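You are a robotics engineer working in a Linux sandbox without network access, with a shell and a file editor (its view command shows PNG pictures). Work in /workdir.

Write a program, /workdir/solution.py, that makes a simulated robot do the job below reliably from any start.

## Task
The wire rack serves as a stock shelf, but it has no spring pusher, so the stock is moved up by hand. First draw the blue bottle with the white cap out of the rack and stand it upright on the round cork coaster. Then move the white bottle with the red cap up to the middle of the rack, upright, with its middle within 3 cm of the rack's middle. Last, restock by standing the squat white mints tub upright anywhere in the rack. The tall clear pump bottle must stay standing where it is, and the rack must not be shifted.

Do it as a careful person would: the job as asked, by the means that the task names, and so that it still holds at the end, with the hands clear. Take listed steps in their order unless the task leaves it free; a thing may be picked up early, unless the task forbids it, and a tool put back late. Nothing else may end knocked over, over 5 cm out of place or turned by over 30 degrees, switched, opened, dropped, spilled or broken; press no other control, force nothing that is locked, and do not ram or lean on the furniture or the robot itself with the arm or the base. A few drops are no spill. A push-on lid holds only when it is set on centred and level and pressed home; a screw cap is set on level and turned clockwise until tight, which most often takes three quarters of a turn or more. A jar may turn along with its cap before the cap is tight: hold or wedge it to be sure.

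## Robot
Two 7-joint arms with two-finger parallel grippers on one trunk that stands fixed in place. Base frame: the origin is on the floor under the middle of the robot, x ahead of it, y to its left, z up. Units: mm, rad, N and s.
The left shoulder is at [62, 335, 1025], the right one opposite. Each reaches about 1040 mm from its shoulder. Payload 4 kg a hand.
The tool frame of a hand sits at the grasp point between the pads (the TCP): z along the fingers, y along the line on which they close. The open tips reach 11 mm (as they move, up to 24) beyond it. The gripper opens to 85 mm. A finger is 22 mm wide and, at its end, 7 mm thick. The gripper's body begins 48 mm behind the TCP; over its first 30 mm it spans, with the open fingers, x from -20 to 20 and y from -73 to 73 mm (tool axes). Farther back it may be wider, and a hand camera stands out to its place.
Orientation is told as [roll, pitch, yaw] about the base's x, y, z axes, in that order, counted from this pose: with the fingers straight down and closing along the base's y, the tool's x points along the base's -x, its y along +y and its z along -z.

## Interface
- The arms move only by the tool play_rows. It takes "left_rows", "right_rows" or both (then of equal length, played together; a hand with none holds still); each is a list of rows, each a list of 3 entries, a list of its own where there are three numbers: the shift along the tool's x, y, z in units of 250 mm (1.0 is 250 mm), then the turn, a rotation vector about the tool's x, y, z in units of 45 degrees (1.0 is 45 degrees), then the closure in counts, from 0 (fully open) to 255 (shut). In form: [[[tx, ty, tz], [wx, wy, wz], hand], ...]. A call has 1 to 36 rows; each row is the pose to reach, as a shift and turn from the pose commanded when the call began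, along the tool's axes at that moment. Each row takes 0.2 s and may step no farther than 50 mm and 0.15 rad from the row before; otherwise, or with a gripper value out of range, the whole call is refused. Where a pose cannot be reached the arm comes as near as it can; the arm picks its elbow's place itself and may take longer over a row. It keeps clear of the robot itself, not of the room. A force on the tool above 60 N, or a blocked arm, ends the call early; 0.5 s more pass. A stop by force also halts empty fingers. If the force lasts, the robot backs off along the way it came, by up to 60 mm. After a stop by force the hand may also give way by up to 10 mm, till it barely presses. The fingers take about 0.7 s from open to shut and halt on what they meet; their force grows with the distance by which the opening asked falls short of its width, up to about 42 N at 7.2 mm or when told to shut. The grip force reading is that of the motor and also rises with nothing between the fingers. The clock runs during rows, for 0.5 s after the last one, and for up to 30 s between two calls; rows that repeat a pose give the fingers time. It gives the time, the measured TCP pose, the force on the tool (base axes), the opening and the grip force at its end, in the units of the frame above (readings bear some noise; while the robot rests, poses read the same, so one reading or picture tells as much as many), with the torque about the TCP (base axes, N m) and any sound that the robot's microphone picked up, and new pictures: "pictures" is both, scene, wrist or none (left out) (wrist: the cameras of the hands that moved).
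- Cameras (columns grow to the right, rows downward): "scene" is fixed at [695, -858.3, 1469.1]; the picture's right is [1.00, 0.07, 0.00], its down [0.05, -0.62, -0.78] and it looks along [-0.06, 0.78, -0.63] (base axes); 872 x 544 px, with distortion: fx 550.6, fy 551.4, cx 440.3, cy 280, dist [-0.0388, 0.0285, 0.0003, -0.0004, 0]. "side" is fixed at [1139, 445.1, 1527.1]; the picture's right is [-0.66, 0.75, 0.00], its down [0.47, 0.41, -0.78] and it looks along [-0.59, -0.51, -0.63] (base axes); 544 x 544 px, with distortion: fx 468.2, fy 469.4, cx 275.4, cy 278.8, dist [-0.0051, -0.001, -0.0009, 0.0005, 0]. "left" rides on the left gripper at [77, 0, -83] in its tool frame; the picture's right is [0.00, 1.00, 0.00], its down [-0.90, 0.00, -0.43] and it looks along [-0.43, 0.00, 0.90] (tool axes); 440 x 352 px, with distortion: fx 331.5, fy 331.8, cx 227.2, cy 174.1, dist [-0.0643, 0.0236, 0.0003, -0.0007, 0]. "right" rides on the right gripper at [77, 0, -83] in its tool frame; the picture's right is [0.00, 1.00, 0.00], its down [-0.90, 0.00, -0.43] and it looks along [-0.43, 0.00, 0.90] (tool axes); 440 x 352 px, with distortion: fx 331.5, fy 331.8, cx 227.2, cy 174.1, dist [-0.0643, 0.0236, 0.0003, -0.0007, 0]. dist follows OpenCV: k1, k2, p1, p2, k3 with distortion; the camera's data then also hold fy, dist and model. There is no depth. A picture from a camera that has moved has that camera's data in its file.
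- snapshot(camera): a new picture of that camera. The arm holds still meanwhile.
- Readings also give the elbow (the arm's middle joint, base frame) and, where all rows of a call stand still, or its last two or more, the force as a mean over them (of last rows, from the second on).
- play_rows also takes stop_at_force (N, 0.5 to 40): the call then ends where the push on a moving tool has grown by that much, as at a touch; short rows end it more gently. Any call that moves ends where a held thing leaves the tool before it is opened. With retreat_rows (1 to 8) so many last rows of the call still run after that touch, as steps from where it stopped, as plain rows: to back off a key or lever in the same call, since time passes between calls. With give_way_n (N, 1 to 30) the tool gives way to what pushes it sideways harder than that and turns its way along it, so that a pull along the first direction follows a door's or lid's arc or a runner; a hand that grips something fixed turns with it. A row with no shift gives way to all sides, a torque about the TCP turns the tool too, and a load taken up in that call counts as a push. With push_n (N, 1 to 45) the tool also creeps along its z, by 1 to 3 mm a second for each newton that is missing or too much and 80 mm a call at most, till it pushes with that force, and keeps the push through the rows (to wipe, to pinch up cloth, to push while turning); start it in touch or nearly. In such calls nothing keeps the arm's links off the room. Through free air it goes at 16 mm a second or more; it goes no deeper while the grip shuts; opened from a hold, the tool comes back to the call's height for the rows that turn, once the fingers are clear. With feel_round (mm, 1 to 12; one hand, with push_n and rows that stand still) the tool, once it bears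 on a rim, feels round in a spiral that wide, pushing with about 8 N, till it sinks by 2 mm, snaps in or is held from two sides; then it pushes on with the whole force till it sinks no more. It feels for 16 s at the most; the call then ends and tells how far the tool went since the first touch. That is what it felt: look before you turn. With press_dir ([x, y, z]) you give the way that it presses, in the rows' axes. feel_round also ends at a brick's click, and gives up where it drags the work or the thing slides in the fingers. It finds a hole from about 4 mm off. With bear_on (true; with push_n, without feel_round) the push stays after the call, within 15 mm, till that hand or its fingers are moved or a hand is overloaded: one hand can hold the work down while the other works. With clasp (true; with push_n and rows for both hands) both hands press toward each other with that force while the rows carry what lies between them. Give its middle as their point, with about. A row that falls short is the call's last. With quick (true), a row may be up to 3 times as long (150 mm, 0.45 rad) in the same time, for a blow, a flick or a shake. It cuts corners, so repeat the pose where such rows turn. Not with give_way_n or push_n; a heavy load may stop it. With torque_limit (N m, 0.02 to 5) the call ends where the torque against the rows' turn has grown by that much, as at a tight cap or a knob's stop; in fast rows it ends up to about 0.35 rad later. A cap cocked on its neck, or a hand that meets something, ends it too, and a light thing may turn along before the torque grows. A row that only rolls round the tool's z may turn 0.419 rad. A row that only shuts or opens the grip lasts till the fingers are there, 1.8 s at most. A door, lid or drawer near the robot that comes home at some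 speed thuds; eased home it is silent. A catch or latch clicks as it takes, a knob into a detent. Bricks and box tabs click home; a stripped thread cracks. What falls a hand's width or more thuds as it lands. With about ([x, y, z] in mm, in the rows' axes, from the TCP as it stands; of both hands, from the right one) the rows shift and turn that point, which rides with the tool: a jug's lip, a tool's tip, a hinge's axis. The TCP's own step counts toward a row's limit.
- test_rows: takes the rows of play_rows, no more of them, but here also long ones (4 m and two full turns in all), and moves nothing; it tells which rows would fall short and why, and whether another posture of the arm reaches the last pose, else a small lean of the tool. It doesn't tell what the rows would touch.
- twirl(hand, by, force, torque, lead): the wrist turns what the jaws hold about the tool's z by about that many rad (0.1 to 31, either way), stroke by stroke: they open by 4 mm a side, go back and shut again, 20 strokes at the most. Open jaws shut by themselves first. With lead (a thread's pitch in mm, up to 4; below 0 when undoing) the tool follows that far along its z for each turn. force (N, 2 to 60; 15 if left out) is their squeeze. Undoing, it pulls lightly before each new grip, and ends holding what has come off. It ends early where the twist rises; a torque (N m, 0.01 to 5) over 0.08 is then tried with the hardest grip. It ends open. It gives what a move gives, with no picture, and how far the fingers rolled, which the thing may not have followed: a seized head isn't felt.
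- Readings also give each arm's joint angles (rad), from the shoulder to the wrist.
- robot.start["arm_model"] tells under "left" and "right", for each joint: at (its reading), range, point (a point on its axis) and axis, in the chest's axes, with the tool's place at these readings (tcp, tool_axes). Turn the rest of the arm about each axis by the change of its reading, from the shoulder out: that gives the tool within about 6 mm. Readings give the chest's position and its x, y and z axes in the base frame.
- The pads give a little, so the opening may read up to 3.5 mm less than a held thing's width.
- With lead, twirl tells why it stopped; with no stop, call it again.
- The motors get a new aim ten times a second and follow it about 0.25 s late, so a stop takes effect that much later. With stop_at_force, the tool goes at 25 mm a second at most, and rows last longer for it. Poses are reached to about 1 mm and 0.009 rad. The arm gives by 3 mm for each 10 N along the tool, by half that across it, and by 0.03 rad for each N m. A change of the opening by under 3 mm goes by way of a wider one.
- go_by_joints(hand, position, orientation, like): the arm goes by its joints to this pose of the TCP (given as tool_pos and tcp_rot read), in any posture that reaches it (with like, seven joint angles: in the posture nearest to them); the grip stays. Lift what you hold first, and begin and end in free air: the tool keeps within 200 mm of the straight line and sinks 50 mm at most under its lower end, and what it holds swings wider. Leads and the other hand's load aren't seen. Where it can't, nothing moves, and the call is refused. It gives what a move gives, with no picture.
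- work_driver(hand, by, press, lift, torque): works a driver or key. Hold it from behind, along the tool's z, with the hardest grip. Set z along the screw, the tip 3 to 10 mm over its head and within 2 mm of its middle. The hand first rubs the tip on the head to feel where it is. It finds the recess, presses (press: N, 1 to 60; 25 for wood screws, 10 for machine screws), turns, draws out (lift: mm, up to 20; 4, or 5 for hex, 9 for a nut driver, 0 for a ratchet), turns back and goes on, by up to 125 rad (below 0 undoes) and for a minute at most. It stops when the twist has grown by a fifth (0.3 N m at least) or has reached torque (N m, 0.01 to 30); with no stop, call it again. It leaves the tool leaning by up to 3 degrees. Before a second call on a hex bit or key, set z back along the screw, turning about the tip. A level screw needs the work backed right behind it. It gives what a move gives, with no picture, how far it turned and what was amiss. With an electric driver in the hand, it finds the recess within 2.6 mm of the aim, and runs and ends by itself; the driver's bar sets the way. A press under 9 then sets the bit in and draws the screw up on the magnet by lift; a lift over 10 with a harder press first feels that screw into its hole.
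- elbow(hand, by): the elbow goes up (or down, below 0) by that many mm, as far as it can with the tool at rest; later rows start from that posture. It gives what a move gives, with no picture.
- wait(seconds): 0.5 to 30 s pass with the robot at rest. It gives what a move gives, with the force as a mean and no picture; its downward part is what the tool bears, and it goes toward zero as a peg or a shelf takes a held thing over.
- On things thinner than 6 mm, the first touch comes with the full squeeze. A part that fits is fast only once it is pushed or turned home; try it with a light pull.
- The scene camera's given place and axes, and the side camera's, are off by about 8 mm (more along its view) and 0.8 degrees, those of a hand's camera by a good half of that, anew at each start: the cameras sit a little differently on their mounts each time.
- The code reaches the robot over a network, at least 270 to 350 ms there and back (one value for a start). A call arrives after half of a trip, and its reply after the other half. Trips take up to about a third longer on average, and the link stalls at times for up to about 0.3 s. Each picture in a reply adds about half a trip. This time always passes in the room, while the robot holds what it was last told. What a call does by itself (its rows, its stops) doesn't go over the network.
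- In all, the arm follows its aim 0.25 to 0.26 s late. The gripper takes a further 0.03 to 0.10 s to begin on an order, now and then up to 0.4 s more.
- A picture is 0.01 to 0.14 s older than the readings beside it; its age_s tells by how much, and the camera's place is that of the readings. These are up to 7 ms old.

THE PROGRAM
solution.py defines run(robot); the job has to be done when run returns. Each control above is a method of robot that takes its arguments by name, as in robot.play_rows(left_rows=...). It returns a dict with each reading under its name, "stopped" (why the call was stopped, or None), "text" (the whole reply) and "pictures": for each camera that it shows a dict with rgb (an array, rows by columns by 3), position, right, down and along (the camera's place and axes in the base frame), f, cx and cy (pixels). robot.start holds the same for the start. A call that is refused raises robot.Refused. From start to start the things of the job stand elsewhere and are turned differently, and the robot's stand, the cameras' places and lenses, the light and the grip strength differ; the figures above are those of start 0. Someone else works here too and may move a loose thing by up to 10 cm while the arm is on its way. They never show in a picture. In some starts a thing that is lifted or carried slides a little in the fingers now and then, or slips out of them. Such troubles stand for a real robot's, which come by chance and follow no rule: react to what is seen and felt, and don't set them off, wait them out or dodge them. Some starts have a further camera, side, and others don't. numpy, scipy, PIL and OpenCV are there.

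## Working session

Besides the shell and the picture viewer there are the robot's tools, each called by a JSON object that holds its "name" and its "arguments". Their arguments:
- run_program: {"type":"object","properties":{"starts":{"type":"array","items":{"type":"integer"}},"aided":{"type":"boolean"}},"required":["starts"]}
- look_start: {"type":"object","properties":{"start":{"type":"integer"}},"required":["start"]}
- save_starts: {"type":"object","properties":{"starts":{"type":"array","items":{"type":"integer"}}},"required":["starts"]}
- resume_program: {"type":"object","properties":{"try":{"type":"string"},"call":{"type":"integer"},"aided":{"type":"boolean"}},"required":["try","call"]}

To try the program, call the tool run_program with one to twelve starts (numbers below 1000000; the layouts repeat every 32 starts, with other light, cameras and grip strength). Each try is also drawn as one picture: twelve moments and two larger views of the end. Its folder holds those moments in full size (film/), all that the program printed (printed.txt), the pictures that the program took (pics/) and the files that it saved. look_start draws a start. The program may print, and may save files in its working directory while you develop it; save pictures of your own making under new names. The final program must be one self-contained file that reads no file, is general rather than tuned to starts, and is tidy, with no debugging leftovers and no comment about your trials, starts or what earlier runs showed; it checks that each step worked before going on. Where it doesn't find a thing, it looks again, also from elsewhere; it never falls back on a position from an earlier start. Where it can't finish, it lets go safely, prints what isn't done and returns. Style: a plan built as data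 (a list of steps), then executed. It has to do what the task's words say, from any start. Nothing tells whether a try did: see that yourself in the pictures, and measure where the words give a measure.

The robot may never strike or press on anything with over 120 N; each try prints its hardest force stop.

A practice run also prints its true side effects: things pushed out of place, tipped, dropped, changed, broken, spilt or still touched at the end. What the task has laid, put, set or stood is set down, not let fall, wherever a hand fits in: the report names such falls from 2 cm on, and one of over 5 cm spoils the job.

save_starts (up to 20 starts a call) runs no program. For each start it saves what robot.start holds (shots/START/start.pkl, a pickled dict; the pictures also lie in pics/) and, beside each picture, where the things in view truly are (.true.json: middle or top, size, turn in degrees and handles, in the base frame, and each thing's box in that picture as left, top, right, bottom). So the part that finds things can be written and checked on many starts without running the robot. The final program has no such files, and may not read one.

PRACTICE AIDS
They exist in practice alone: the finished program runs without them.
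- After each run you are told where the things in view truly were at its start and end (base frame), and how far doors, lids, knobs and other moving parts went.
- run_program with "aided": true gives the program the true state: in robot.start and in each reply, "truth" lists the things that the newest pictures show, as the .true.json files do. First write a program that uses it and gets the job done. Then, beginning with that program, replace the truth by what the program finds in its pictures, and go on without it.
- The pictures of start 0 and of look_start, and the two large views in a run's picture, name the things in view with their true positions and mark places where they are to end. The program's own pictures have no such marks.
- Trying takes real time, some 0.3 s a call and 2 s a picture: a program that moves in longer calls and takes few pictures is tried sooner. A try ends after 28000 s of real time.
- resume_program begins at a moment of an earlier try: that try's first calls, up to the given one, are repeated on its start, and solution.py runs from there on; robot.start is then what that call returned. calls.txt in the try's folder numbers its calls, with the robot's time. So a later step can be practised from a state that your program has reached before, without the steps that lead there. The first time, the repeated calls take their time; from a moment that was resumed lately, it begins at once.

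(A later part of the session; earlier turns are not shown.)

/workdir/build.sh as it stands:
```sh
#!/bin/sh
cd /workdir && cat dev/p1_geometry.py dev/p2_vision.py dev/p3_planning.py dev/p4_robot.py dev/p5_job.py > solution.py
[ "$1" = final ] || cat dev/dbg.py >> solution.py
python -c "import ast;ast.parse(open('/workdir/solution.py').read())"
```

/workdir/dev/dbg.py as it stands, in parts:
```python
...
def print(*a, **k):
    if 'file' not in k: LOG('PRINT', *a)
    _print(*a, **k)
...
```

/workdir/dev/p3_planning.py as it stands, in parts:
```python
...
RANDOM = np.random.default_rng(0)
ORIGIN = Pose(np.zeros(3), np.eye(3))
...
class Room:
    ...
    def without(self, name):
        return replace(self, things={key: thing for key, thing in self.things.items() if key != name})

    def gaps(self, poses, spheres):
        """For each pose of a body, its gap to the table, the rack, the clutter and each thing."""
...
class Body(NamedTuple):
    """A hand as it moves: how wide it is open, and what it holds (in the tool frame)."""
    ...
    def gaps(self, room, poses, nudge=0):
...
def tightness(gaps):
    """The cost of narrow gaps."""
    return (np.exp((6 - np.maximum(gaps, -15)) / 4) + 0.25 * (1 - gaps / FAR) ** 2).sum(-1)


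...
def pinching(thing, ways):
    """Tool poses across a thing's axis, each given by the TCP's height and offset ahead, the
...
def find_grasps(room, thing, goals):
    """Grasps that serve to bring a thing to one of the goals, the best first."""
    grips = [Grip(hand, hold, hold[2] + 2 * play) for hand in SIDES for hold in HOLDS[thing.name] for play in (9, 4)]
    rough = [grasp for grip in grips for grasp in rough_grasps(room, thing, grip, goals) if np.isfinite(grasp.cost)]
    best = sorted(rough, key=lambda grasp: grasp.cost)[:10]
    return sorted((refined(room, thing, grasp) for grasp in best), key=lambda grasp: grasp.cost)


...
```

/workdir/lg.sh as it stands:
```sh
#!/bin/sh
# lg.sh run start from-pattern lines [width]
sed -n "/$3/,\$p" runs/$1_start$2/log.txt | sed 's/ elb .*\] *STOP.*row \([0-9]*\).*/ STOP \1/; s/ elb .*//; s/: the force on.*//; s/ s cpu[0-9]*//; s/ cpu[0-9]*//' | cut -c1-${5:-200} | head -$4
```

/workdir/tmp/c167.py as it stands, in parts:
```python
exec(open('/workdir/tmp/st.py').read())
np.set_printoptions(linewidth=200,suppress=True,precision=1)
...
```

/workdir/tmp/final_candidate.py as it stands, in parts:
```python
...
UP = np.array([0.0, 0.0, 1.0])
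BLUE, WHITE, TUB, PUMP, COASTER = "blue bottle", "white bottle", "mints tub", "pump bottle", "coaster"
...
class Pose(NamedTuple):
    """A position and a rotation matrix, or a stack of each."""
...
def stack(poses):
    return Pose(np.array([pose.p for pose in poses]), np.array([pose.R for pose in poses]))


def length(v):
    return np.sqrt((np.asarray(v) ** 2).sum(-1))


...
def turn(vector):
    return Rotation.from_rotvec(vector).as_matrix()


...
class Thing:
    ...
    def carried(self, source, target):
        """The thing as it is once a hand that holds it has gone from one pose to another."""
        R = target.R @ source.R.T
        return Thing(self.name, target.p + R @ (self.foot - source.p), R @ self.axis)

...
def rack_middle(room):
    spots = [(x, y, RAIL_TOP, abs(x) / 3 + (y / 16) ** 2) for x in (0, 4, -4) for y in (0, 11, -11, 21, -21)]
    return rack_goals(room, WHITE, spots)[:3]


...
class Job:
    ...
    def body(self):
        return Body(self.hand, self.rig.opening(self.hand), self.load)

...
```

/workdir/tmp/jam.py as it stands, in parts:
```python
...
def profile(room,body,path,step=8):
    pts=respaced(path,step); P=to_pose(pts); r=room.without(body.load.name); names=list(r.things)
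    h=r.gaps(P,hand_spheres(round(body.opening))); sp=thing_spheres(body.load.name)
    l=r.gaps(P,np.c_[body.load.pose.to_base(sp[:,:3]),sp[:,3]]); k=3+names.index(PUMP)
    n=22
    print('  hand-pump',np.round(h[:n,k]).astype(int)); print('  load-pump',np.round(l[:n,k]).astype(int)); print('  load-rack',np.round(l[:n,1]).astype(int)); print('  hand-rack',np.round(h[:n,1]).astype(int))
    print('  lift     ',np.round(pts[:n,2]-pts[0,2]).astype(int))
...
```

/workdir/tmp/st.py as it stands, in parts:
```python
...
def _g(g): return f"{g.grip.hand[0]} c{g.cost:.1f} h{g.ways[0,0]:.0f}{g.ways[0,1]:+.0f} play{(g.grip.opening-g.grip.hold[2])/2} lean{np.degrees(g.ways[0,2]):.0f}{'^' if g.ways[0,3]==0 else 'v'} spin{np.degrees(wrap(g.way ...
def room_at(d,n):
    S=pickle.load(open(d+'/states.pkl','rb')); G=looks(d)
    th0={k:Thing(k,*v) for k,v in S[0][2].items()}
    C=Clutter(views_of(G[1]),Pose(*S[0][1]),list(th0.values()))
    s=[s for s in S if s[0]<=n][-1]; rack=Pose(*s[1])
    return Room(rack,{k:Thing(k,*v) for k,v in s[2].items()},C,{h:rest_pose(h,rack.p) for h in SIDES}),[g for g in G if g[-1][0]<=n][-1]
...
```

```bash
cd /workdir && ./build.sh final; for s in 019_start369 019_start401 019_start416 019_start448 019_start363 019_start378; do ./lg.sh ${s%%_*} ${s##*start} "CHOSE white" 12 100 | grep -E "^\[6[23].*play" | cut -c1-85 | tr '\n' ' '; echo; done
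cat > tmp/cem.py <<'E'
exec(open('/workdir/tmp/st.py').read())
np.set_printoptions(linewidth=200,suppress=True,precision=2)
d=_a[0]; room,_=room_at('runs/'+d,53); th=room.things[WHITE]
g=find_grasps(room,th,rack_middle(room))[0]; print(_g(g))
pick=pinching(th,g.ways[0]); body=Body(g.grip.hand,g.grip.hold[2],th.carried(pick,ORIGIN))
names=list(room.without(WHITE).things); k=3+names.index(PUMP); n=3+len(names)
def poses(W):   # W (...,stages,6): tip x,y, twist, foot x,y, lift
    v=np.stack([-W[...,1],W[...,0],W[...,2]],-1)/100; R=turn(v.reshape(-1,3)).reshape(*v.shape,3)
    feet=th.foot+W[...,3:6]+(26*length(v[...,:2]))[...,None]*UP
    return Pose(feet+R@(pick.p-th.foot),R@pick.R)
def dense(W):
    W=np.concatenate([0*W[...,:1,:],W],-2); s=np.array([1/3,2/3,1])[:,None]
    return (W[...,:-1,None,:]*(1-s)+W[...,1:,None,:]*s).reshape(*W.shape[:-2],-1,6)
def cost(W):
    D=dense(W); G=body.gaps(room,poses(D)); G[...,n+3:2*n]+=4; G[...,n]+=5
    steps=length(np.diff(np.concatenate([0*D[...,:1,:],D],-2),axis=-2)*(1.4,1.4,.5,1,1,1))
    return (tightness(G)*(steps+1)).sum(-1)
W=np.array([(0,-2,0,0,0,3),(-1,-12,0,0,0,3),(-9,-19,0,0,0,2),(-9,-19,0,-3,-4,25)],float); c=cost(W[None])[0]; print(c)
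for sc in np.geomspace(3,.4,45):
    ch=RANDOM.normal(size=(50,4,6))*sc*(RANDOM.uniform(size=(50,4,6))<.35); ch[:,-1,-1]=0; ch[0]=0
    C=cost(W+ch); W=W+ch[C.argmin()]
print(C.min()); print(W); G=body.gaps(room,poses(dense(W)))
for lab,i in(('hand-pump',k),('load-pump',n+k),('load-rack',n+1),('load-table',n),('reach',-1)): print(lab,np.round(G[:,i],1))
E
time python tmp/cem.py 018_start337
```

```text
[62 187s]    play r 11 5 [939.1, -291.7, 915.7] F [-0.8, -0.2, 2.2] op 55.0 [63 188s]    play r 2  [939.1, -291.5, 916.0] F [-2.6, -0.8, 3.5] op 36.1 
[62 190s]    play r 11 5 [940.6, -290.6, 916.3] F [0.3, 0.2, 3.2] op 55.4 [63 191s]    play r 2  [940.2, -291.4, 916.5] F [-3.4, 0.8, 3.4] op 36.2 
[62 184s]    play r 8 5 [887.4, -242.7, 915.2] F [0.0, -0.8, -0.6] op 54.7 [63 185s]    play r 2  [887.4, -242.8, 915.4] F [-1.0, -0.1, 0.1] op 36.0 
[62 182s]    play r 10 5 [885.9, -243.5, 917.0] F [-0.4, -0.1, -0.6] op 44.8 [63 184s]    play r 2  [885.6, -243.3, 917.4] F [-0.6, -1.2, 0.4] op 36.9 
[62 172s]    play r 8 5 [881.1, -292.2, 914.8] F [0.0, 0.1, -0.1] op 55.2 [63 174s]    play r 2  [881.1, -291.9, 915.2] F [-0.1, 0.7, -0.3] op 36.6 
[62 182s]    play r 8 5 [881.9, -276.9, 916.0] F [-0.4, 0.3, -0.8] op 55.3 [63 184s]    play r 2  [881.1, -277.1, 916.3] F [0.5, -0.5, 2.0] op 36.4 
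r c21.9 h144+6 play9.0 lean28^ spin[-8.39 -8.13] goal[ 816.66 -214.81  778.  ]
848.6429116514288
601.5633355492174
[[ -0.96 -12.05  -1.63  -2.07  -3.85   5.45]
 [ -1.5  -13.82  -1.21  -3.53  -3.62   5.39]
 [ -2.72 -15.92  -3.03  -5.24  -5.32   7.97]
 [ -5.77 -19.03  -3.76  -9.17 -10.69  25.  ]]
hand-pump [-4.3 -1.6  2.7  2.7  2.7  3.2  4.1  5.   5.6  8.1  9.6 10.1]
load-pump [ 2.   2.   2.5  2.   1.5  1.   0.5  0.5  0.  -1.  -1.5 -1.5]
load-rack [ 1.5  0.6 -1.  -0.8 -0.6 -0.3 -0.7 -0.5  0.4  0.5  1.7  2.6]
load-table [ 1.3  3.6  5.8  5.8  5.8  5.8  6.7  7.6  8.4 14.1 19.8 25.5]
reach [ 5.4  7.8 10.  11.3 12.7 14.  16.2 18.4 20.6 25.  29.4 33.8]
real	0m34.611s
user	0m32.988s
sys	0m0.554s
```

```bash
cd /workdir; ls; ls dev tmp; wc -l dev/*.py solution.py; cat dev/p3_planning.py
```

```text
brief.sh
build.sh
dev
dev_v1
dev_v2
faulty.sh
lg.sh
log.txt
pics
probe.sh
runs
shots
show.sh
solution.py
start0
tmp
dev:
base0.py
dbg.py
e1.py
e2.py
e3.py
e4.py
faults.py
p1_geometry.py
p2_vision.py
p3_planning.py
p4_robot.py
p5_job.py

tmp:
F.py
a.png
b.png
c167.py
cam.py
cem.py
contact.png
crops.py
ds.py
final_candidate.py
fitrack.py
gs.py
hard.py
hard2.py
j.py
jam.py
m0.png
m12.png
m16.png
m4.png
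m8.png
mem.py
o1.png
o1.py
o1.txt
o2.py
o2.txt
o3.py
ov.py
p32.png
p35.png
p41.png
p47.png
p52.png
p55.png
p56.png
p57.png
p59.png
p60.png
p61.png
p62.png
pl.py
probe_tail.py
prof
pt.py
rackfit.pkl
replay.py
rk.py
room_011_start106.pkl
room_011_start113.pkl
room_011_start114.pkl
room_011_start124.pkl
rw.py
s1.txt
s2.txt
scan.py
shift.py
st.py
tr.py
unused.py
up.py
w32.pkl
w35.pkl
w41.pkl
w47.pkl
w52.pkl
w55.pkl
w56.pkl
w57.pkl
w59.pkl
w60.pkl
w61.pkl
w62.pkl
worlds.py
x.py
    51 dev/base0.py
    71 dev/dbg.py
    26 dev/e1.py
    17 dev/e2.py
    28 dev/e3.py
    18 dev/e4.py
    53 dev/faults.py
   281 dev/p1_geometry.py
   450 dev/p2_vision.py
   407 dev/p3_planning.py
   122 dev/p4_robot.py
   329 dev/p5_job.py
  1589 solution.py
  3442 total


# ---------------------------------------------------------------- planning

FINGERS_DOWN = np.diag([1.0, -1, -1])           # with the camera ahead
RANDOM = np.random.default_rng(0)
ORIGIN = Pose(np.zeros(3), np.eye(3))
LEVER = 200.0                                   # mm that count as much as one rad
REACH = 732                                     # from the shoulder to the wrist
FAR = 60.0                                      # a gap wider than this is of no interest
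HOVER = 14.0                                    # the straight stretch of a lift or a set-down
EASY, TOO_TIGHT = 8, 50                         # costs of grasps: good enough, and not to be tried
DETOURS = ((False, 4), (True, 7))               # whether a thing lies for a new grip, and the cost of that
NUDGE = 5                                       # how far a loose thing may be rocked to free a caught one

# The stretches of each thing that may be pinched: (lowest height, highest, width).
HOLDS = {BLUE: ((108, 142, 34), (6, 90, 48)), WHITE: ((108, 142, 37), (6, 90, 52)), TUB: ((41, 61, 51), (0, 20, 48))}
LID_WIDTH = 49.2                                # the tub's ends look alike, but only its lid feels wider than this


def to_path(pose):
    """A tool pose as a point of a path: position, lean and twist, all in mm."""
    R = pose.R.reshape(-1, 3, 3)
    lean = swing(-UP, R[:, :, 2])
    twist = heading((turn(-lean) @ R)[:, :, 0])
    return np.c_[pose.p.reshape(-1, 3), LEVER * lean[:, :2], LEVER * twist].reshape(*pose.p.shape[:-1], 6)


def to_pose(points):
    flat = points.reshape(-1, 6)
    R = turn(flat[:, [3, 4, 4]] * (1, 1, 0) / LEVER) @ about(2, flat[:, 5] / LEVER) @ FINGERS_DOWN
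    return Pose(points[..., :3], R.reshape(*points.shape[:-1], 3, 3))


def leaning(azimuth, lean):
    """The tool's axes with its fingers leaning from straight down to an azimuth, camera on top."""
    return about(2, azimuth) @ about(1, -lean) @ FINGERS_DOWN


def reach_margin(hand, pose):
    """Roughly how far (mm) the arm is from the end of its reach or of its wrist's joints."""
    arm = wrist(pose) - shoulder(hand)
    span, along = length(arm), unit(arm)
    bend = np.arccos(np.clip((span ** 2 + FOREARM ** 2 - UPPER_ARM ** 2) / (2 * span * FOREARM), -1, 1))
    forearm = np.cos(bend)[..., None] * along - np.sin(bend)[..., None] * unit(UP - along[..., 2:] * along)
    twist = np.abs(to_path(pose)[..., 5] / LEVER - heading(arm))
    return np.min([REACH - span, span - 300, LEVER * (1.9 - angle_between(forearm, pose.R[..., 2])),
                   LEVER * (2.4 - twist), LEVER * (1.45 - np.abs(heading(arm)))], axis=0)


@dataclass
class Room:
    """What is known of the table and of what is on it."""
    rack: Pose
    things: dict
    clutter: Clutter
    hands: dict                                 # the pose of each hand

    def replacing(self, thing):
        return replace(self, things={**self.things, thing.name: thing})

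    def without(self, name):
        return replace(self, things={key: thing for key, thing in self.things.items() if key != name})

    def gaps(self, poses, spheres):
        """For each pose of a body, its gap to the table, the rack, the clutter and each thing."""
        if poses.p.size > 1800 and len(poses.p) > 1:    # in halves, to keep the arrays small
            halves = np.array_split(np.arange(len(poses.p)), 2)
            return np.concatenate([self.gaps(poses.at(half), spheres) for half in halves])
        centres = poses.to_base(spheres[:, :3])
        radii = np.broadcast_to(spheres[:, 3], centres.shape[:-1])
        obstacles = [(self.rack.p, 290, lambda points: rack_distance(self.rack, points)),
                     (self.rack.p, 1000, self.clutter.distance)]
        obstacles += [(thing.middle, 110, thing.distance) for thing in self.things.values()]
        gaps = [centres[..., 2] - TABLE - radii]
        low = gaps[0] < 260
        for middle, size, distance in obstacles:
            near = low & (np.abs(centres[..., 0] - middle[0]) < size + radii + 30)
            near &= np.abs(centres[..., 1] - middle[1]) < size + radii + 30
            gaps.append(np.full(radii.shape, FAR))
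            gaps[-1][near] = distance(centres[near]) - radii[near]
        return np.minimum(np.stack([gap.min(-1) for gap in gaps], -1), FAR)

    def arm_gaps(self, hand, poses):
        """The same for the arm: its forearm to the room, its hand to the other one, and its reach."""
        other = next(pose for name, pose in self.hands.items() if name != hand)
        forearm = wrist(poses) + 70 * unit(shoulder(hand) - wrist(poses))
        to_room = self.gaps(Pose(forearm, poses.R), np.array([[0, 0, 0, 55.0]])).min(-1)
        to_other = np.min([segment_distance(p, other.p, wrist(other)) for p in (poses.p, wrist(poses))], axis=0)
        return np.minimum(np.stack([to_room, to_other - 190, 2 + reach_margin(hand, poses)], -1), FAR)


class Body(NamedTuple):
    """A hand as it moves: how wide it is open, and what it holds (in the tool frame)."""
    hand: str
    opening: float
    load: Thing = None

    def gaps(self, room, poses, nudge=0):
        parts = [hand_spheres(round(self.opening))]
        if self.load is not None:
            spheres = thing_spheres(self.load.name)
            parts.append(np.c_[self.load.pose.to_base(spheres[:, :3]), spheres[:, 3]])
            room = room.without(self.load.name)
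        gaps = [room.gaps(poses, part) for part in parts]
        for part in gaps:
            part[..., 3:] += nudge
        return np.concatenate(gaps + [room.arm_gaps(self.hand, poses)], -1)


def tightness(gaps):
    """The cost of narrow gaps."""
    return (np.exp((6 - np.maximum(gaps, -15)) / 4) + 0.25 * (1 - gaps / FAR) ** 2).sum(-1)


def distances_along(path):
    return np.r_[0, np.cumsum(length(np.diff(path, axis=0)))]


def interpolated(path, marks, wanted):
    return np.column_stack([np.interp(wanted, marks, values) for values in path.T])


def respaced(path, spacing):
    gone = distances_along(path)
    return interpolated(path, gone, line(0, gone[-1] + 1e-6, spacing))


class Passage:
    """The search for a short path with wide gaps, which is as narrow as its ends only close to them."""
    BLOCKED = 1e6

    def __init__(self, room, body, start, goal, least):
        self.room, self.body, self.ends = room, body, np.array([to_path(start), to_path(goal)])
        self.least = least                      # the narrowest gap allowed
        self.end_gaps = body.gaps(room, to_pose(self.ends))

    def survey(self, points):
        """The cost of each mm of path at these points, and the least gap there."""
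        gaps = self.body.gaps(self.room, to_pose(points))
        needed = [gap - 1.5 + 0.08 * length(points - end)[..., None] for gap, end in zip(self.end_gaps, self.ends)]
        blocked = (gaps < np.minimum(np.minimum(*needed), self.least)).any(-1)
        return 1 + 5 * tightness(gaps) + self.BLOCKED * blocked, gaps.min(-1)

    def cost(self, path):
        for spacing in (24, 4):
            densities, gaps = self.survey(respaced(path, spacing))
            if densities.max() > self.BLOCKED:
                return np.inf
            if gaps.min() > 20:
                break
        return distances_along(path)[-1] * densities.mean() + 1e-6

    def corners_round(self, end, other):
        """Points that lead away from one end: along the likely ways out, and at random."""
        R = to_pose(end).R
        ways = [UP, -R[:, 2], UP - R[:, 2], shoulder(self.body.hand) + 300 * UP - end[:3]]
        if self.body.load is not None:
            ways += [0.3 * UP + side * R @ self.body.load.axis for side in (1, -1)]
        shifts = (unit(np.array(ways))[:, None] * np.array([15, 35, 70, 120, 180])[:, None]).reshape(-1, 3)
        drawn = unit(RANDOM.normal(size=(90, 3)) + UP - R[:, 2] / 2) * np.geomspace(12, 320, 90)[:, None]
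        turns = (other - end)[3:] * RANDOM.uniform(size=(90, 1)) * ramp(length(drawn), 40, 200)[:, None]
        turns += RANDOM.normal(size=(90, 3)) * drawn / 4
        return end + np.vstack([np.c_[shifts, 0 * shifts], np.c_[drawn, turns]])

    def rough_path(self):
        """The cheapest way over random corners. A stretch is checked only once it is wanted."""
        scatter = RANDOM.normal((-40, 0, 130, 0, 0, 0), (80, 80, 70, 20, 20, 20), (70, 6))
        between = np.linspace(*self.ends, 70) + scatter
        corners = np.vstack([self.ends, self.corners_round(*self.ends), self.corners_round(*self.ends[::-1]), between])
        densities, gaps = self.survey(corners)
        corners, densities, gaps = (values[densities < self.BLOCKED] for values in (corners, densities, gaps))
        spans = length(corners[:, None] - corners)
        doubt = np.maximum(spans - gaps[:, None] - gaps, 0) / 40
        costs, checked = spans * np.sqrt(np.outer(densities, densities)) * (1 + doubt), set()
        while len(checked) < 500:
            totals, before = dijkstra(costs, indices=1, return_predecessors=True)
            if np.isinf(totals[0]):
                break
            route = [0]
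            while route[-1] != 1:
                route.append(before[route[-1]])
            unchecked = {tuple(sorted(pair)) for pair in zip(route, route[1:])} - checked
            if not unchecked:
                return corners[route]
            for a, b in unchecked:
                costs[a, b] = costs[b, a] = self.cost(corners[[a, b]])
            checked |= unchecked
        return None

    def relaxed(self, path, size):
        """The cheapest path through points of a given one, each of which may shift by about that size."""
        fine = respaced(path, 5)
        marks = np.cumsum(1 / np.clip(self.survey(fine)[1], 6, 35))
        points = interpolated(fine, marks, line(marks[0], marks[-1], 0.2))
        leeway = np.minimum(size, length(points[:, None] - self.ends).min(-1) / 4)
        moves = RANDOM.normal(size=(5, 6)) / 2
        options = points[:, None] + leeway[:, None, None] * np.vstack([np.zeros(6), moves, -moves])
        densities = self.survey(options)[0]
        totals, choices = np.zeros(options.shape[1]), []
        for i in range(1, len(options)):
            steps = length(options[i][:, None] - options[i - 1]) * (densities[i][:, None] + densities[i - 1])
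            choices.append((totals + steps).argmin(1))
            totals = (totals + steps).min(1)
        route = [0]
        for choice in choices[::-1]:
            route.append(choice[route[-1]])
        return options[np.arange(len(options)), route[::-1]]

    def smooth(self, path):
        cost = self.cost(path)
        for size in np.geomspace(20, 3, 16):
            trial = self.relaxed(path, size)
            trial_cost = self.cost(trial)
            if trial_cost < cost:
                path, cost = trial, trial_cost
        return path


def unhooking(room, body, start):
    """A thing that stands caught under a wire would take the rack along if it were just lifted.

    Gives the path that tips it on its foot and draws it out along its axis, or None if it is not caught.
    That path may rock a loose neighbour a little, to keep off the rack."""
    if body.load is None:
        return None
    thing = body.load.carried(ORIGIN, start)
    lifted = stack([thing.pose.shifted(by * UP) for by in (0, 8, 16)])
    if thing.tilt > 0.3 or thing.foot[2] > TABLE + 9 or room.gaps(lifted, thing_spheres(thing.name))[:, 1].min() > -3:
        return None
    shares, drawn = np.array([(0, 0.33, 0.67, 1, 1, 1, 1), (0, 0, 0, 0, 7, 14, 21)])    # of the tilt; mm along the axis
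    tips = np.vstack([ring(tilt, 0, 36) for tilt in np.arange(0.08, 0.4, 0.04)])[:, None] * shares[:, None]
    R = turn(tips.reshape(-1, 3)).reshape(*tips.shape, 3)
    feet = thing.foot + thing.radius * length(tips)[..., None] * UP + drawn[:, None] * (R @ thing.axis)
    poses = Pose(feet + R @ (start.p - thing.foot), R @ start.R)
    costs = tightness(body.gaps(room, poses, nudge=NUDGE)).sum(-1)
    return to_path(poses.at(costs.argmin()))


def find_path(room, body, start, goal):
    """A path between two tool poses, or None. It is narrow only where it has to be."""
    lead_in = unhooking(room, body, start)
    if lead_in is None:
        lead_in = to_path(start)[None]
    for least in (3, 1, -1):
        passage = Passage(room, body, to_pose(lead_in[-1]), goal, least)
        if distances_along(passage.ends)[-1] < 12:
            return np.vstack([lead_in, passage.ends[1]])
        path = passage.rough_path()
        if path is not None:
            return np.vstack([lead_in[:-1], passage.smooth(path)])
    return None


class Grip(NamedTuple):
    """A hand, the stretch of a thing that it pinches, and how wide it opens for that."""
    hand: str
    hold: tuple
    opening: float

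    def costs(self, room, thing, ways):
        """How tight it is to stand open round a thing in these ways, and to close on it."""
        poses, costs = pinching(thing, ways), np.full(ways.shape[:-1], np.inf)
        possible = (reach_margin(self.hand, poses) > -12) & (poses.R[..., 2, 2] < 0.2)
        if possible.any():
            poses, room = poses.at(possible), room.without(thing.name).replacing(thing)
            closed = room.gaps(poses, finger_spheres(self.hold[2]))
            closed[:, -1] = 3 * closed[:, -1] + 12 + 20 * (closed[:, -1] > -2)
            opened = Body(self.hand, self.opening).gaps(room, poses)
            costs[possible] = tightness(opened) + np.exp(3 - closed.min(-1)) / 4
        return costs

    def looseness(self, thing, ways):
        """The cost of a pinch that covers little of the thing, or lies below its middle."""
        height, ahead, lean = (ways[..., [i]] for i in range(3))
        up = np.arange(*self.hold[:2]) + 0.5 - height
        x, z = up * np.sin(lean) - ahead * np.cos(lean), -up * np.cos(lean) - ahead * np.sin(lean)
        covered = (ramp(np.abs(x), 15, 5) * ramp(np.abs(z - 3), 19, 7)).sum(-1)
        return (16 / (covered + 0.5)) ** 2 + ramp(height[..., 0], thing.height / 2, 0)


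class Grasp(NamedTuple):
    """A way to take a thing and to put it down again."""
    cost: float
    grip: Grip
    ways: np.ndarray                            # at the pick and at the place
    goal: "Goal"


class Goal(NamedTuple):
    thing: Thing
    cost: float
    regrip: bool = False                        # only a stop on the way, to take a new grip


def pinching(thing, ways):
    """Tool poses across a thing's axis, each given by the TCP's height and offset ahead, the
    lean from the axis, the side of the camera and the spin round the axis."""
    height, ahead, lean, side, spin = ways.reshape(-1, 5).T
    p = thing.pose.to_base(np.c_[ahead * np.cos(spin), ahead * np.sin(spin), height])
    R = thing.pose.R @ leaning(spin, lean) @ about(2, side)
    return Pose(p.reshape(*ways.shape[:-1], 3), R.reshape(*ways.shape[:-1], 3, 3))


def effort(picks, places):
    """A small cost for turning the hand, which settles the choice where there is room."""
    start, end = to_path(picks)[..., 3:], to_path(places)[..., 3:]
    return (length(start - end) + length(start - to_path(Pose(UP, leaning(0, 0.7)))[3:]) / 2) / 500


def rough_grasps(room, thing, grip, goals):
    """The best grasp for each goal out of a coarse set."""
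    step = np.radians(15)
    ways = grid(line(grip.hold[0] + 15, grip.hold[1], 20), [0], np.arange(0, np.pi, step), (0, np.pi),
                np.arange(0, 2 * np.pi, step))
    ways = ways.reshape(-1, *ways.shape[-2:])
    pick_costs = grip.costs(room, thing, ways) + grip.looseness(thing, ways)
    for goal in goals:
        places = pinching(goal.thing, ways)
        reached = (reach_margin(grip.hand, places) > 0) & (places.R[..., 2, 2] < 0.2)
        kinds = np.argsort(np.where(reached.any(1), pick_costs.min(1), np.inf))[:24]
        totals = (pick_costs[kinds][:, :, None] + grip.costs(room, goal.thing, ways[kinds])[:, None]
                  + effort(pinching(thing, ways[kinds][:, :, None]), pinching(goal.thing, ways[kinds][:, None])))
        for _ in range(2):
            k, i, j = np.unravel_index(totals.argmin(), totals.shape)
            yield Grasp(totals[k, i, j] + goal.cost, grip, ways[kinds[k], [i, j]], goal)
            totals[np.abs(ways[kinds, 0, 2:4] - ways[kinds[k], 0, 2:4]).sum(-1) < 2.5 * step] = np.inf


def refined(room, thing, grasp):
    """The grasp after a search among ever smaller changes to it. For a tight one that is repeated while it pays."""
    grip, first_cost = grasp.grip, grasp.cost
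    for scale in np.geomspace(1, 0.15, 7):
        changes = RANDOM.normal(size=(70, 6)) * (8, 5, 0.15, 0, 0.15, 0.15) * scale * np.arange(70)[:, None] ** 0.3 / 3
        picks, places = grasp.ways[0] + changes[:, :5], grasp.ways[1] + changes[:, [0, 1, 2, 3, 5]]
        totals = (grip.costs(room, thing, picks) + grip.costs(room, grasp.goal.thing, places) + grasp.goal.cost
                  + grip.looseness(thing, picks) + effort(pinching(thing, picks), pinching(grasp.goal.thing, places)))
        best = totals.argmin()
        grasp = grasp._replace(cost=totals[best], ways=np.array([picks[best], places[best]]))
    return refined(room, thing, grasp) if EASY < grasp.cost < min(0.9 * first_cost, 10 * TOO_TIGHT) else grasp


def find_grasps(room, thing, goals):
    """Grasps that serve to bring a thing to one of the goals, the best first."""
    grips = [Grip(hand, hold, hold[2] + 2 * play) for hand in SIDES for hold in HOLDS[thing.name] for play in (9, 4)]
    rough = [grasp for grip in grips for grasp in rough_grasps(room, thing, grip, goals) if np.isfinite(grasp.cost)]
    best = sorted(rough, key=lambda grasp: grasp.cost)[:10]
    return sorted((refined(room, thing, grasp) for grasp in best), key=lambda grasp: grasp.cost)


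def find_place(room, body, goals, near):
    """The cost and the tool pose, close to a given one, of the best way to set down a thing in the hand."""
    options, load = [], body.load
    for goal in goals:
        R = goal.thing.pose.R @ about(2, np.radians(np.arange(0, 360, 3))) @ load.pose.R.T
        poses = Pose(goal.thing.foot - R @ load.foot, R)
        gaps = Body(body.hand, body.opening).gaps(room.without(load.name), poses)
        costs = tightness(gaps) + goal.cost + length(to_path(poses) - to_path(near)) / 150
        options.append((costs.min(), poses.at(costs.argmin())))
    return min(options, key=lambda option: option[0], default=(np.inf, None))


def free_goals(room, things, costs):
    """Those of the places for a thing that are free, as goals, the best first. Narrow ones cost more."""
    room = room.without(COASTER)
    gaps = [room.without(thing.name).gaps(thing.pose, thing_spheres(thing.name))[2:] for thing in things]
    goals = [Goal(thing, cost + tightness(gap)) for thing, cost, gap in zip(things, costs, gaps) if gap.min() > 1]
    return sorted(goals, key=lambda goal: goal.cost)


def table_goals(room, name, near, lying=False):
    """Open spots on the table near a point, where a thing can be put down to take a new grip."""
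    spots = grid(np.arange(620, 860, 60), np.arange(-620, 700, 60), [TABLE]).reshape(-1, 3)
    goals, others = [], room.without(name)
    for spot in sorted(spots, key=lambda spot: length(spot - near) + spot[0]):
        space = np.array([[0, 0, 30, 75.0 if lying else 45.0]])
        in_rack = (np.abs((spot - room.rack.p) @ room.rack.R)[:2] < RACK_HALF).all()
        at_edge = room.clutter.inside_edge(spot) < space[0, 3] + 20
        crowded = others.gaps(Pose(spot, ORIGIN.R), space)[1:].min() < 30
        if in_rack or at_edge or crowded or any(length(goal.thing.middle - spot) < 150 for goal in goals):
            continue
        upright = Thing(name, spot, UP)
        if lying:
            goals += [Goal(Thing(name, spot + upright.radius * UP - axis * upright.height / 2, axis), 0)
                      for axis in np.array([(0, 1.0, 0), (0, -1.0, 0)])]
        else:
            goals.append(Goal(upright, length(spot - near) / 500))
    return goals[:4]


def grasp_options(room, thing, goals, detours):
    """Grasps in the order in which to try them. After the easy ones come those that are tight, and
    those that bring the thing to the table for a new grip, in one of the DETOURS."""
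    def least(grasps):
        return min((grasp.cost for grasp in grasps), default=np.inf)

    direct = find_grasps(room, thing, goals)
    yield from (grasp for grasp in direct if grasp.cost < EASY)
    grasps = [grasp for grasp in direct if grasp.cost >= EASY]
    for stop in table_goals(room, thing.name, goals[0].thing.foot)[:1] if goals and detours else ():
        onward = least(find_grasps(room, stop.thing, goals))
        for lying, extra in detours:
            if least(grasps) > onward + extra + 2:
                spots = table_goals(room, thing.name, goals[0].thing.foot, lying)
                stops = [Goal(spot.thing, spot.cost + onward + extra, regrip=True) for spot in spots]
                grasps += find_grasps(room, thing, stops)
    yield from sorted((grasp for grasp in grasps if grasp.cost < TOO_TIGHT), key=lambda grasp: grasp.cost)
```

```bash
cd /workdir; cat dev/p5_job.py
```

```text
# ---------------------------------------------------------------- the job

STANDOFF = 70                                   # the hand stops so far short of its goal, to look
ROUNDS = 14                                     # how often a thing is taken up in all, at the most

# Views for a hand camera: the point looked at (ahead of and outward from the rack's middle), the
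# turn away from the shoulder's direction, the tilt from straight down, and the distance.
SURVEY = (((-40, 380), 0, 0.4, 470), ((0, 0), 0.8, 0.7, 450), ((0, 0), 0, 0.3, 420))
WIDER_SURVEY = (((0, 600), 0, 0.6, 560), ((150, 250), 0, 0.7, 560), ((0, 0), -0.35, 0.55, 450),
                ((-120, 150), 0.3, 0.2, 450))


class Step(NamedTuple):
    task: str
    thing: str
    needs: tuple                                # other things that it depends on
    goals: Callable                             # room -> the places where the thing may be stood
    done: Callable                              # room -> whether it stands where it should


def in_rack_frame(room, point):
    return (point - room.rack.p) @ room.rack.R


def rack_goals(room, name, spots):
    feet = room.rack.to_base(np.array([spot[:3] for spot in spots], float))
    return free_goals(room, [Thing(name, foot, UP) for foot in feet], [spot[3] for spot in spots])


def coaster_top(room):
    return free_goals(room, [Thing(BLUE, room.things[COASTER].point(6), UP)], [0])


def rack_middle(room):
    spots = [(x, y, RAIL_TOP, abs(x) / 3 + (y / 16) ** 2) for x in (0, 4, -4) for y in (0, 11, -11, 21, -21)]
    return rack_goals(room, WHITE, spots)[:3]


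def rack_spaces(room):
    on_rails = [(0, side * y, RAIL_TOP, 0) for side in (1, -1) for y in (82, 96)]
    in_gaps = [(x, y, 0, 12) for x in (-55, 55) for y in (-75, 75)]
    return rack_goals(room, TUB, on_rails + in_gaps)[:6]


def stands_on_coaster(room):
    bottle = room.things[BLUE]
    return bottle.tilt < 0.12 and length(bottle.foot - room.things[COASTER].point(6)) < 22


def stands_in_middle(room):
    bottle = room.things[WHITE]
    return bottle.tilt < 0.12 and length(in_rack_frame(room, bottle.middle)[:2]) < 26


def stands_in_rack(room):
    tub = room.things[TUB]
    return tub.tilt < 0.14 and (np.abs(in_rack_frame(room, tub.foot)) < (100, 118, RAIL_TOP + 6)).all()


PLAN = [
    Step("stand the blue bottle on the coaster", BLUE, (COASTER,), coaster_top, stands_on_coaster),
    Step("move the white bottle to the middle of the rack", WHITE, (), rack_middle, stands_in_middle),
    Step("stand the mints tub in the rack", TUB, (), rack_spaces, stands_in_rack),
]


def rest_pose(hand, target):
    """Out of the way, with the hand's camera toward a point."""
    p = np.array([540.0, 420 * SIDES[hand], 1190])
    return Pose(p, leaning(np.clip(heading(target - p), -0.7, 0.7), 1.05))


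def view_pose(hand, middle, offset, turned, tilt, distance):
    target = middle + (offset[0], offset[1] * SIDES[hand], 30)
    azimuth = heading(target - shoulder(hand)) - SIDES[hand] * turned
    R = leaning(azimuth, tilt + CAMERA_PITCH)
    return Pose(target - distance * leaning(azimuth, tilt)[:, 2] - R @ HAND_CAMERA, R)


def stands_as(thing, goal):
    offset = thing.foot - goal.foot
    return length(offset[:2]) < 5.5 and abs(offset[2]) < 6 and angle_between(thing.axis, goal.axis) < 0.09


class Job:
    def __init__(self, robot):
        self.rig, self.room = Rig(robot), None
        self.hand = None                        # the hand that is at work
        self.grip = self.load = None            # how it grips, and what it holds (in the tool frame)
        self.source = None                      # where that thing came from
        self.lost = set()                       # things that are not where they were last seen
        self.placed = set()                     # things that the hand has set down
        self.regrips = Counter()

    # -------- looking

    def survey(self):
        """Looks at the table from several sides, and from further ones if something is missing."""
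        if self.room is None:
            views = [self.rig.view(camera, picture) for camera, picture in self.rig.robot.start["pictures"].items()]
            middle, known = rack_pose(*search_rack(views)).p, {}
        else:
            middle, known = self.room.rack.p, self.room.things
        for hand in SIDES:
            self.rig.swing_to(hand, rest_pose(hand, middle))
        views = [self.rig.view(camera) for camera in self.rig.fixed_cameras]
        for spots in (SURVEY, WIDER_SURVEY):
            for hand in SIDES:
                for spot in spots:
                    self.rig.follow(hand, to_path(view_pose(hand, middle, *spot)))
                    views.append(self.rig.view(hand))
                self.rig.follow(hand, to_path(rest_pose(hand, middle)))
            place, share = fit_rack(views, search_rack(views), calibrate=True)
            rack = rack_pose(*place)
            middle = rack.p
            if share > RACK_SHARE:
                things, self.lost = track_things(views, known)
                seen = [thing for name, thing in things.items() if name not in self.lost]
                self.room = Room(rack, things, Clutter(views, rack, seen), self.rig.aims)
                if not self.lost:
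                    return
        if self.room is None:
            raise Trouble("the rack is not to be seen")

    def look(self):
        """Checks on the rack and on every thing with all cameras, from where they are."""
        views = [self.rig.view(camera) for camera in (*self.rig.fixed_cameras, *SIDES)]
        self.check_hold()
        things, rack, held = dict(self.room.things), self.room.rack, self.load and self.load.name
        place, share = fit_rack(views, np.r_[rack.p[:2], heading(rack.R[:, 0])])
        if share < RACK_SHARE:
            place, share = fit_rack(views, search_rack(views))
        if share > RACK_SHARE:
            rack = rack_pose(*place)
        if held:
            hand = self.rig.pose(self.hand)
            things[held] = locate_held(views, self.load.carried(ORIGIN, hand), hand, others_than(things, held))
            self.load = things[held].carried(hand, ORIGIN)
        things, self.lost = track_things(views, things, held, nearby=True)
        self.room = replace(self.room, rack=rack, things=things)

    def expect(self, *names):
        for name in self.lost.intersection(names):
            raise Trouble(f"the {name} is not to be seen")

    def check_hold(self):
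        if self.load is not None and self.rig.opening(self.hand) < 22:
            name, self.load = self.load.name, None
            self.room, self.regrips[name] = self.room.without(name), 0
            raise Trouble(f"the {name} has slipped out of the fingers")

    # -------- moving

    def body(self):
        return Body(self.hand, self.rig.opening(self.hand), self.load)

    def path_to(self, pose):
        path = find_path(self.room, self.body(), self.rig.aims[self.hand], pose)
        if path is None:
            raise Trouble("there is no free way")
        return path

    def travel(self, path):
        def gaps_at(points):
            return self.body().gaps(self.room, to_pose(points))[:, :-1].min(-1)

        stopped = self.rig.follow(self.hand, path[1:], gaps_at)
        self.check_hold()
        if stopped and length(to_path(self.rig.pose(self.hand)) - path[-1]) > 7:
            raise Stopped(stopped)

    def feel_down(self, depth):
        """Lowers the hand slowly. Tells whether that ends in a touch."""
        here = self.rig.aims[self.hand]
        stopped = self.rig.play(self.hand, line(to_path(here), to_path(here.shifted(-depth * UP)), 1.5),
                                stop_at_force=TOUCH)
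        self.check_hold()
        return stopped is not None

    def clear_hand(self):
        """Puts what is held down on the table or back in its place, and takes the hand out of the way."""
        if self.hand is None:
            return
        self.look()
        if self.load is not None:
            name, here = self.load.name, self.rig.aims[self.hand]
            spots = [spot for lying in (False, True) for spot in table_goals(self.room, name, here.p, lying)]
            self.put(lambda room: [Goal(self.source, 3), *spots], here)
        pose = rest_pose(self.hand, self.room.rack.p)
        self.travel(self.path_to(pose))
        self.rig.set_opening(self.hand, FULL_OPENING)
        self.rig.swing_to(self.hand, pose)
        self.hand = None

    # -------- taking a thing and putting it down

    def choose(self, step):
        """A grasp that the arm can carry out, and its way there. It may lead to a spot on the table."""
        room, thing = self.room, self.room.things[step.thing]
        detours = DETOURS[:max(2 - self.regrips[step.thing], 0)]
        for grasp in grasp_options(room, thing, step.goals(room), detours):
            hand = grasp.grip.hand
            pick, place = pinching(thing, grasp.ways[0]), pinching(grasp.goal.thing, grasp.ways[1])
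            loaded = Body(hand, grasp.grip.hold[2], thing.carried(pick, ORIGIN))
            there = find_path(room, Body(hand, grasp.grip.opening), self.rig.aims[hand], pick)
            onward = None if there is None else find_path(room, loaded, pick, place.shifted(HOVER * UP))
            if onward is not None and self.rig.reaches(hand, np.vstack([there, onward, to_path(place)])):
                return grasp, there
        self.lost.add(step.thing)
        raise Trouble(f"there is no way to move the {step.thing} as things are seen to stand")

    def approach(self, step):
        """Goes up to a step's thing until a look from close by bears out the plan. Gives the grasp."""
        for _ in range(3):
            self.expect(step.thing, *step.needs)
            planned = self.room.things[step.thing]
            grasp, path = self.choose(step)
            if self.hand not in (None, grasp.grip.hand):
                break
            self.hand, self.grip = grasp.grip.hand, grasp.grip
            self.rig.set_opening(self.hand, self.grip.opening)
            if distances_along(path)[-1] > STANDOFF + 15:
                self.travel(cut_short(path, STANDOFF))
            self.look()
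            if step.thing not in self.lost and self.room.things[step.thing].gap_to(planned) < 8:
                return grasp
        raise Trouble(f"the {step.thing} is not where it was")

    def take(self, name, grasp):
        """Closes the fingers on a thing, and checks by their opening that they hold it as meant."""
        self.source = self.room.things[name]
        self.travel(self.path_to(pinching(self.source, grasp.ways[0])))
        self.placed.discard(name)
        self.rig.set_opening(self.hand, 0)
        width, felt = self.grip.hold[2], self.rig.opening(self.hand)
        if not width - 6 < felt < width + 4.5:
            self.rig.set_opening(self.hand, self.grip.opening)
            raise Trouble(f"the fingers have missed the {name}")
        if name == TUB and (felt > LID_WIDTH) != (width > LID_WIDTH):
            self.rig.set_opening(self.hand, self.grip.opening)
            self.room, self.regrips[name] = self.room.replacing(self.source.reversed()), 0
            raise Trouble(f"the {name} is the other way round")
        self.load = self.source.carried(self.rig.pose(self.hand), ORIGIN)

    def put(self, goals, near, needs=()):
        """Stands the thing in the hand on one of the goals. Lets go once it is felt and seen to be there."""
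        name = self.load.name
        for _ in range(6):
            cost, near = find_place(self.room, self.body()._replace(opening=self.grip.opening), goals(self.room), near)
            if cost > TOO_TIGHT:
                raise Trouble(f"there is no room for the {name}")
            path, touched = self.path_to(near.shifted(HOVER * UP)), False
            with suppress(Stopped):
                if length(path[-1] - path[0]) > STANDOFF + 25:
                    self.travel(cut_short(path, STANDOFF - HOVER))
                else:
                    self.travel(path)
                    touched = self.feel_down(HOVER + 7)
            self.look()
            self.expect(*needs)
            if touched and any(stands_as(self.room.things[name], goal.thing) for goal in goals(self.room)):
                self.load = None
                self.rig.set_opening(self.hand, self.grip.opening)
                self.placed.add(name)
                return
            if touched:
                self.travel(np.array([to_path(self.rig.aims[self.hand].shifted(by * UP)) for by in (0, HOVER)]))
        raise Trouble(f"the {name} could not be set down")

    def work_at(self, step):
        """Brings the step's thing to its goal, or to a spot from which it can be taken better."""
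        grasp = self.approach(step)
        self.take(step.thing, grasp)
        place = pinching(grasp.goal.thing, grasp.ways[1])
        if grasp.goal.regrip:
            self.regrips[step.thing] += 1
            self.put(lambda room: [grasp.goal], place)
        else:
            self.put(step.goals, place, step.needs)

    # -------- the whole job

    def steps_left(self, plan):
        return [step for step in plan if step.thing not in self.placed - self.lost or not step.done(self.room)]

    def take_stock(self):
        if self.hand is not None:
            self.clear_hand()
            self.look()
        if self.room is None or self.lost:
            self.survey()

    def execute(self, plan):
        """Works at the first step that is not seen to be done, until there is none or the rounds run out."""
        for rounds_left in range(ROUNDS, -1, -1):
            try:
                self.take_stock()
                left = self.steps_left(plan)
                if not left or not rounds_left:
                    return
                self.work_at(left[0])
            except Trouble as trouble:
                print(f"Trouble: {trouble}")

    def leave(self):
        """If a hand is still at work: lowers what it holds till that rests, lets go and backs off."""
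        if self.hand is None:
            return
        with suppress(Trouble):
            if self.load is not None:
                self.feel_down(self.rig.aims[self.hand].p[2] - TABLE)
        with suppress(Trouble):
            self.rig.set_opening(self.hand, self.grip.opening)
            here = self.rig.aims[self.hand]
            back = here.shifted(30 * UP - 120 * here.R[:, 2])
            self.rig.play(self.hand, line(to_path(here), to_path(back), 5), stop_at_force=BUMP)


def run(robot):
    job = Job(robot)
    try:
        job.execute(PLAN)
    except Exception as error:                  # whatever it is, the hand still has to let go safely
        print(f"Giving up: {error!r}")
    job.leave()
    for step in job.steps_left(PLAN):
        print(f"Not done: {step.task}")
```

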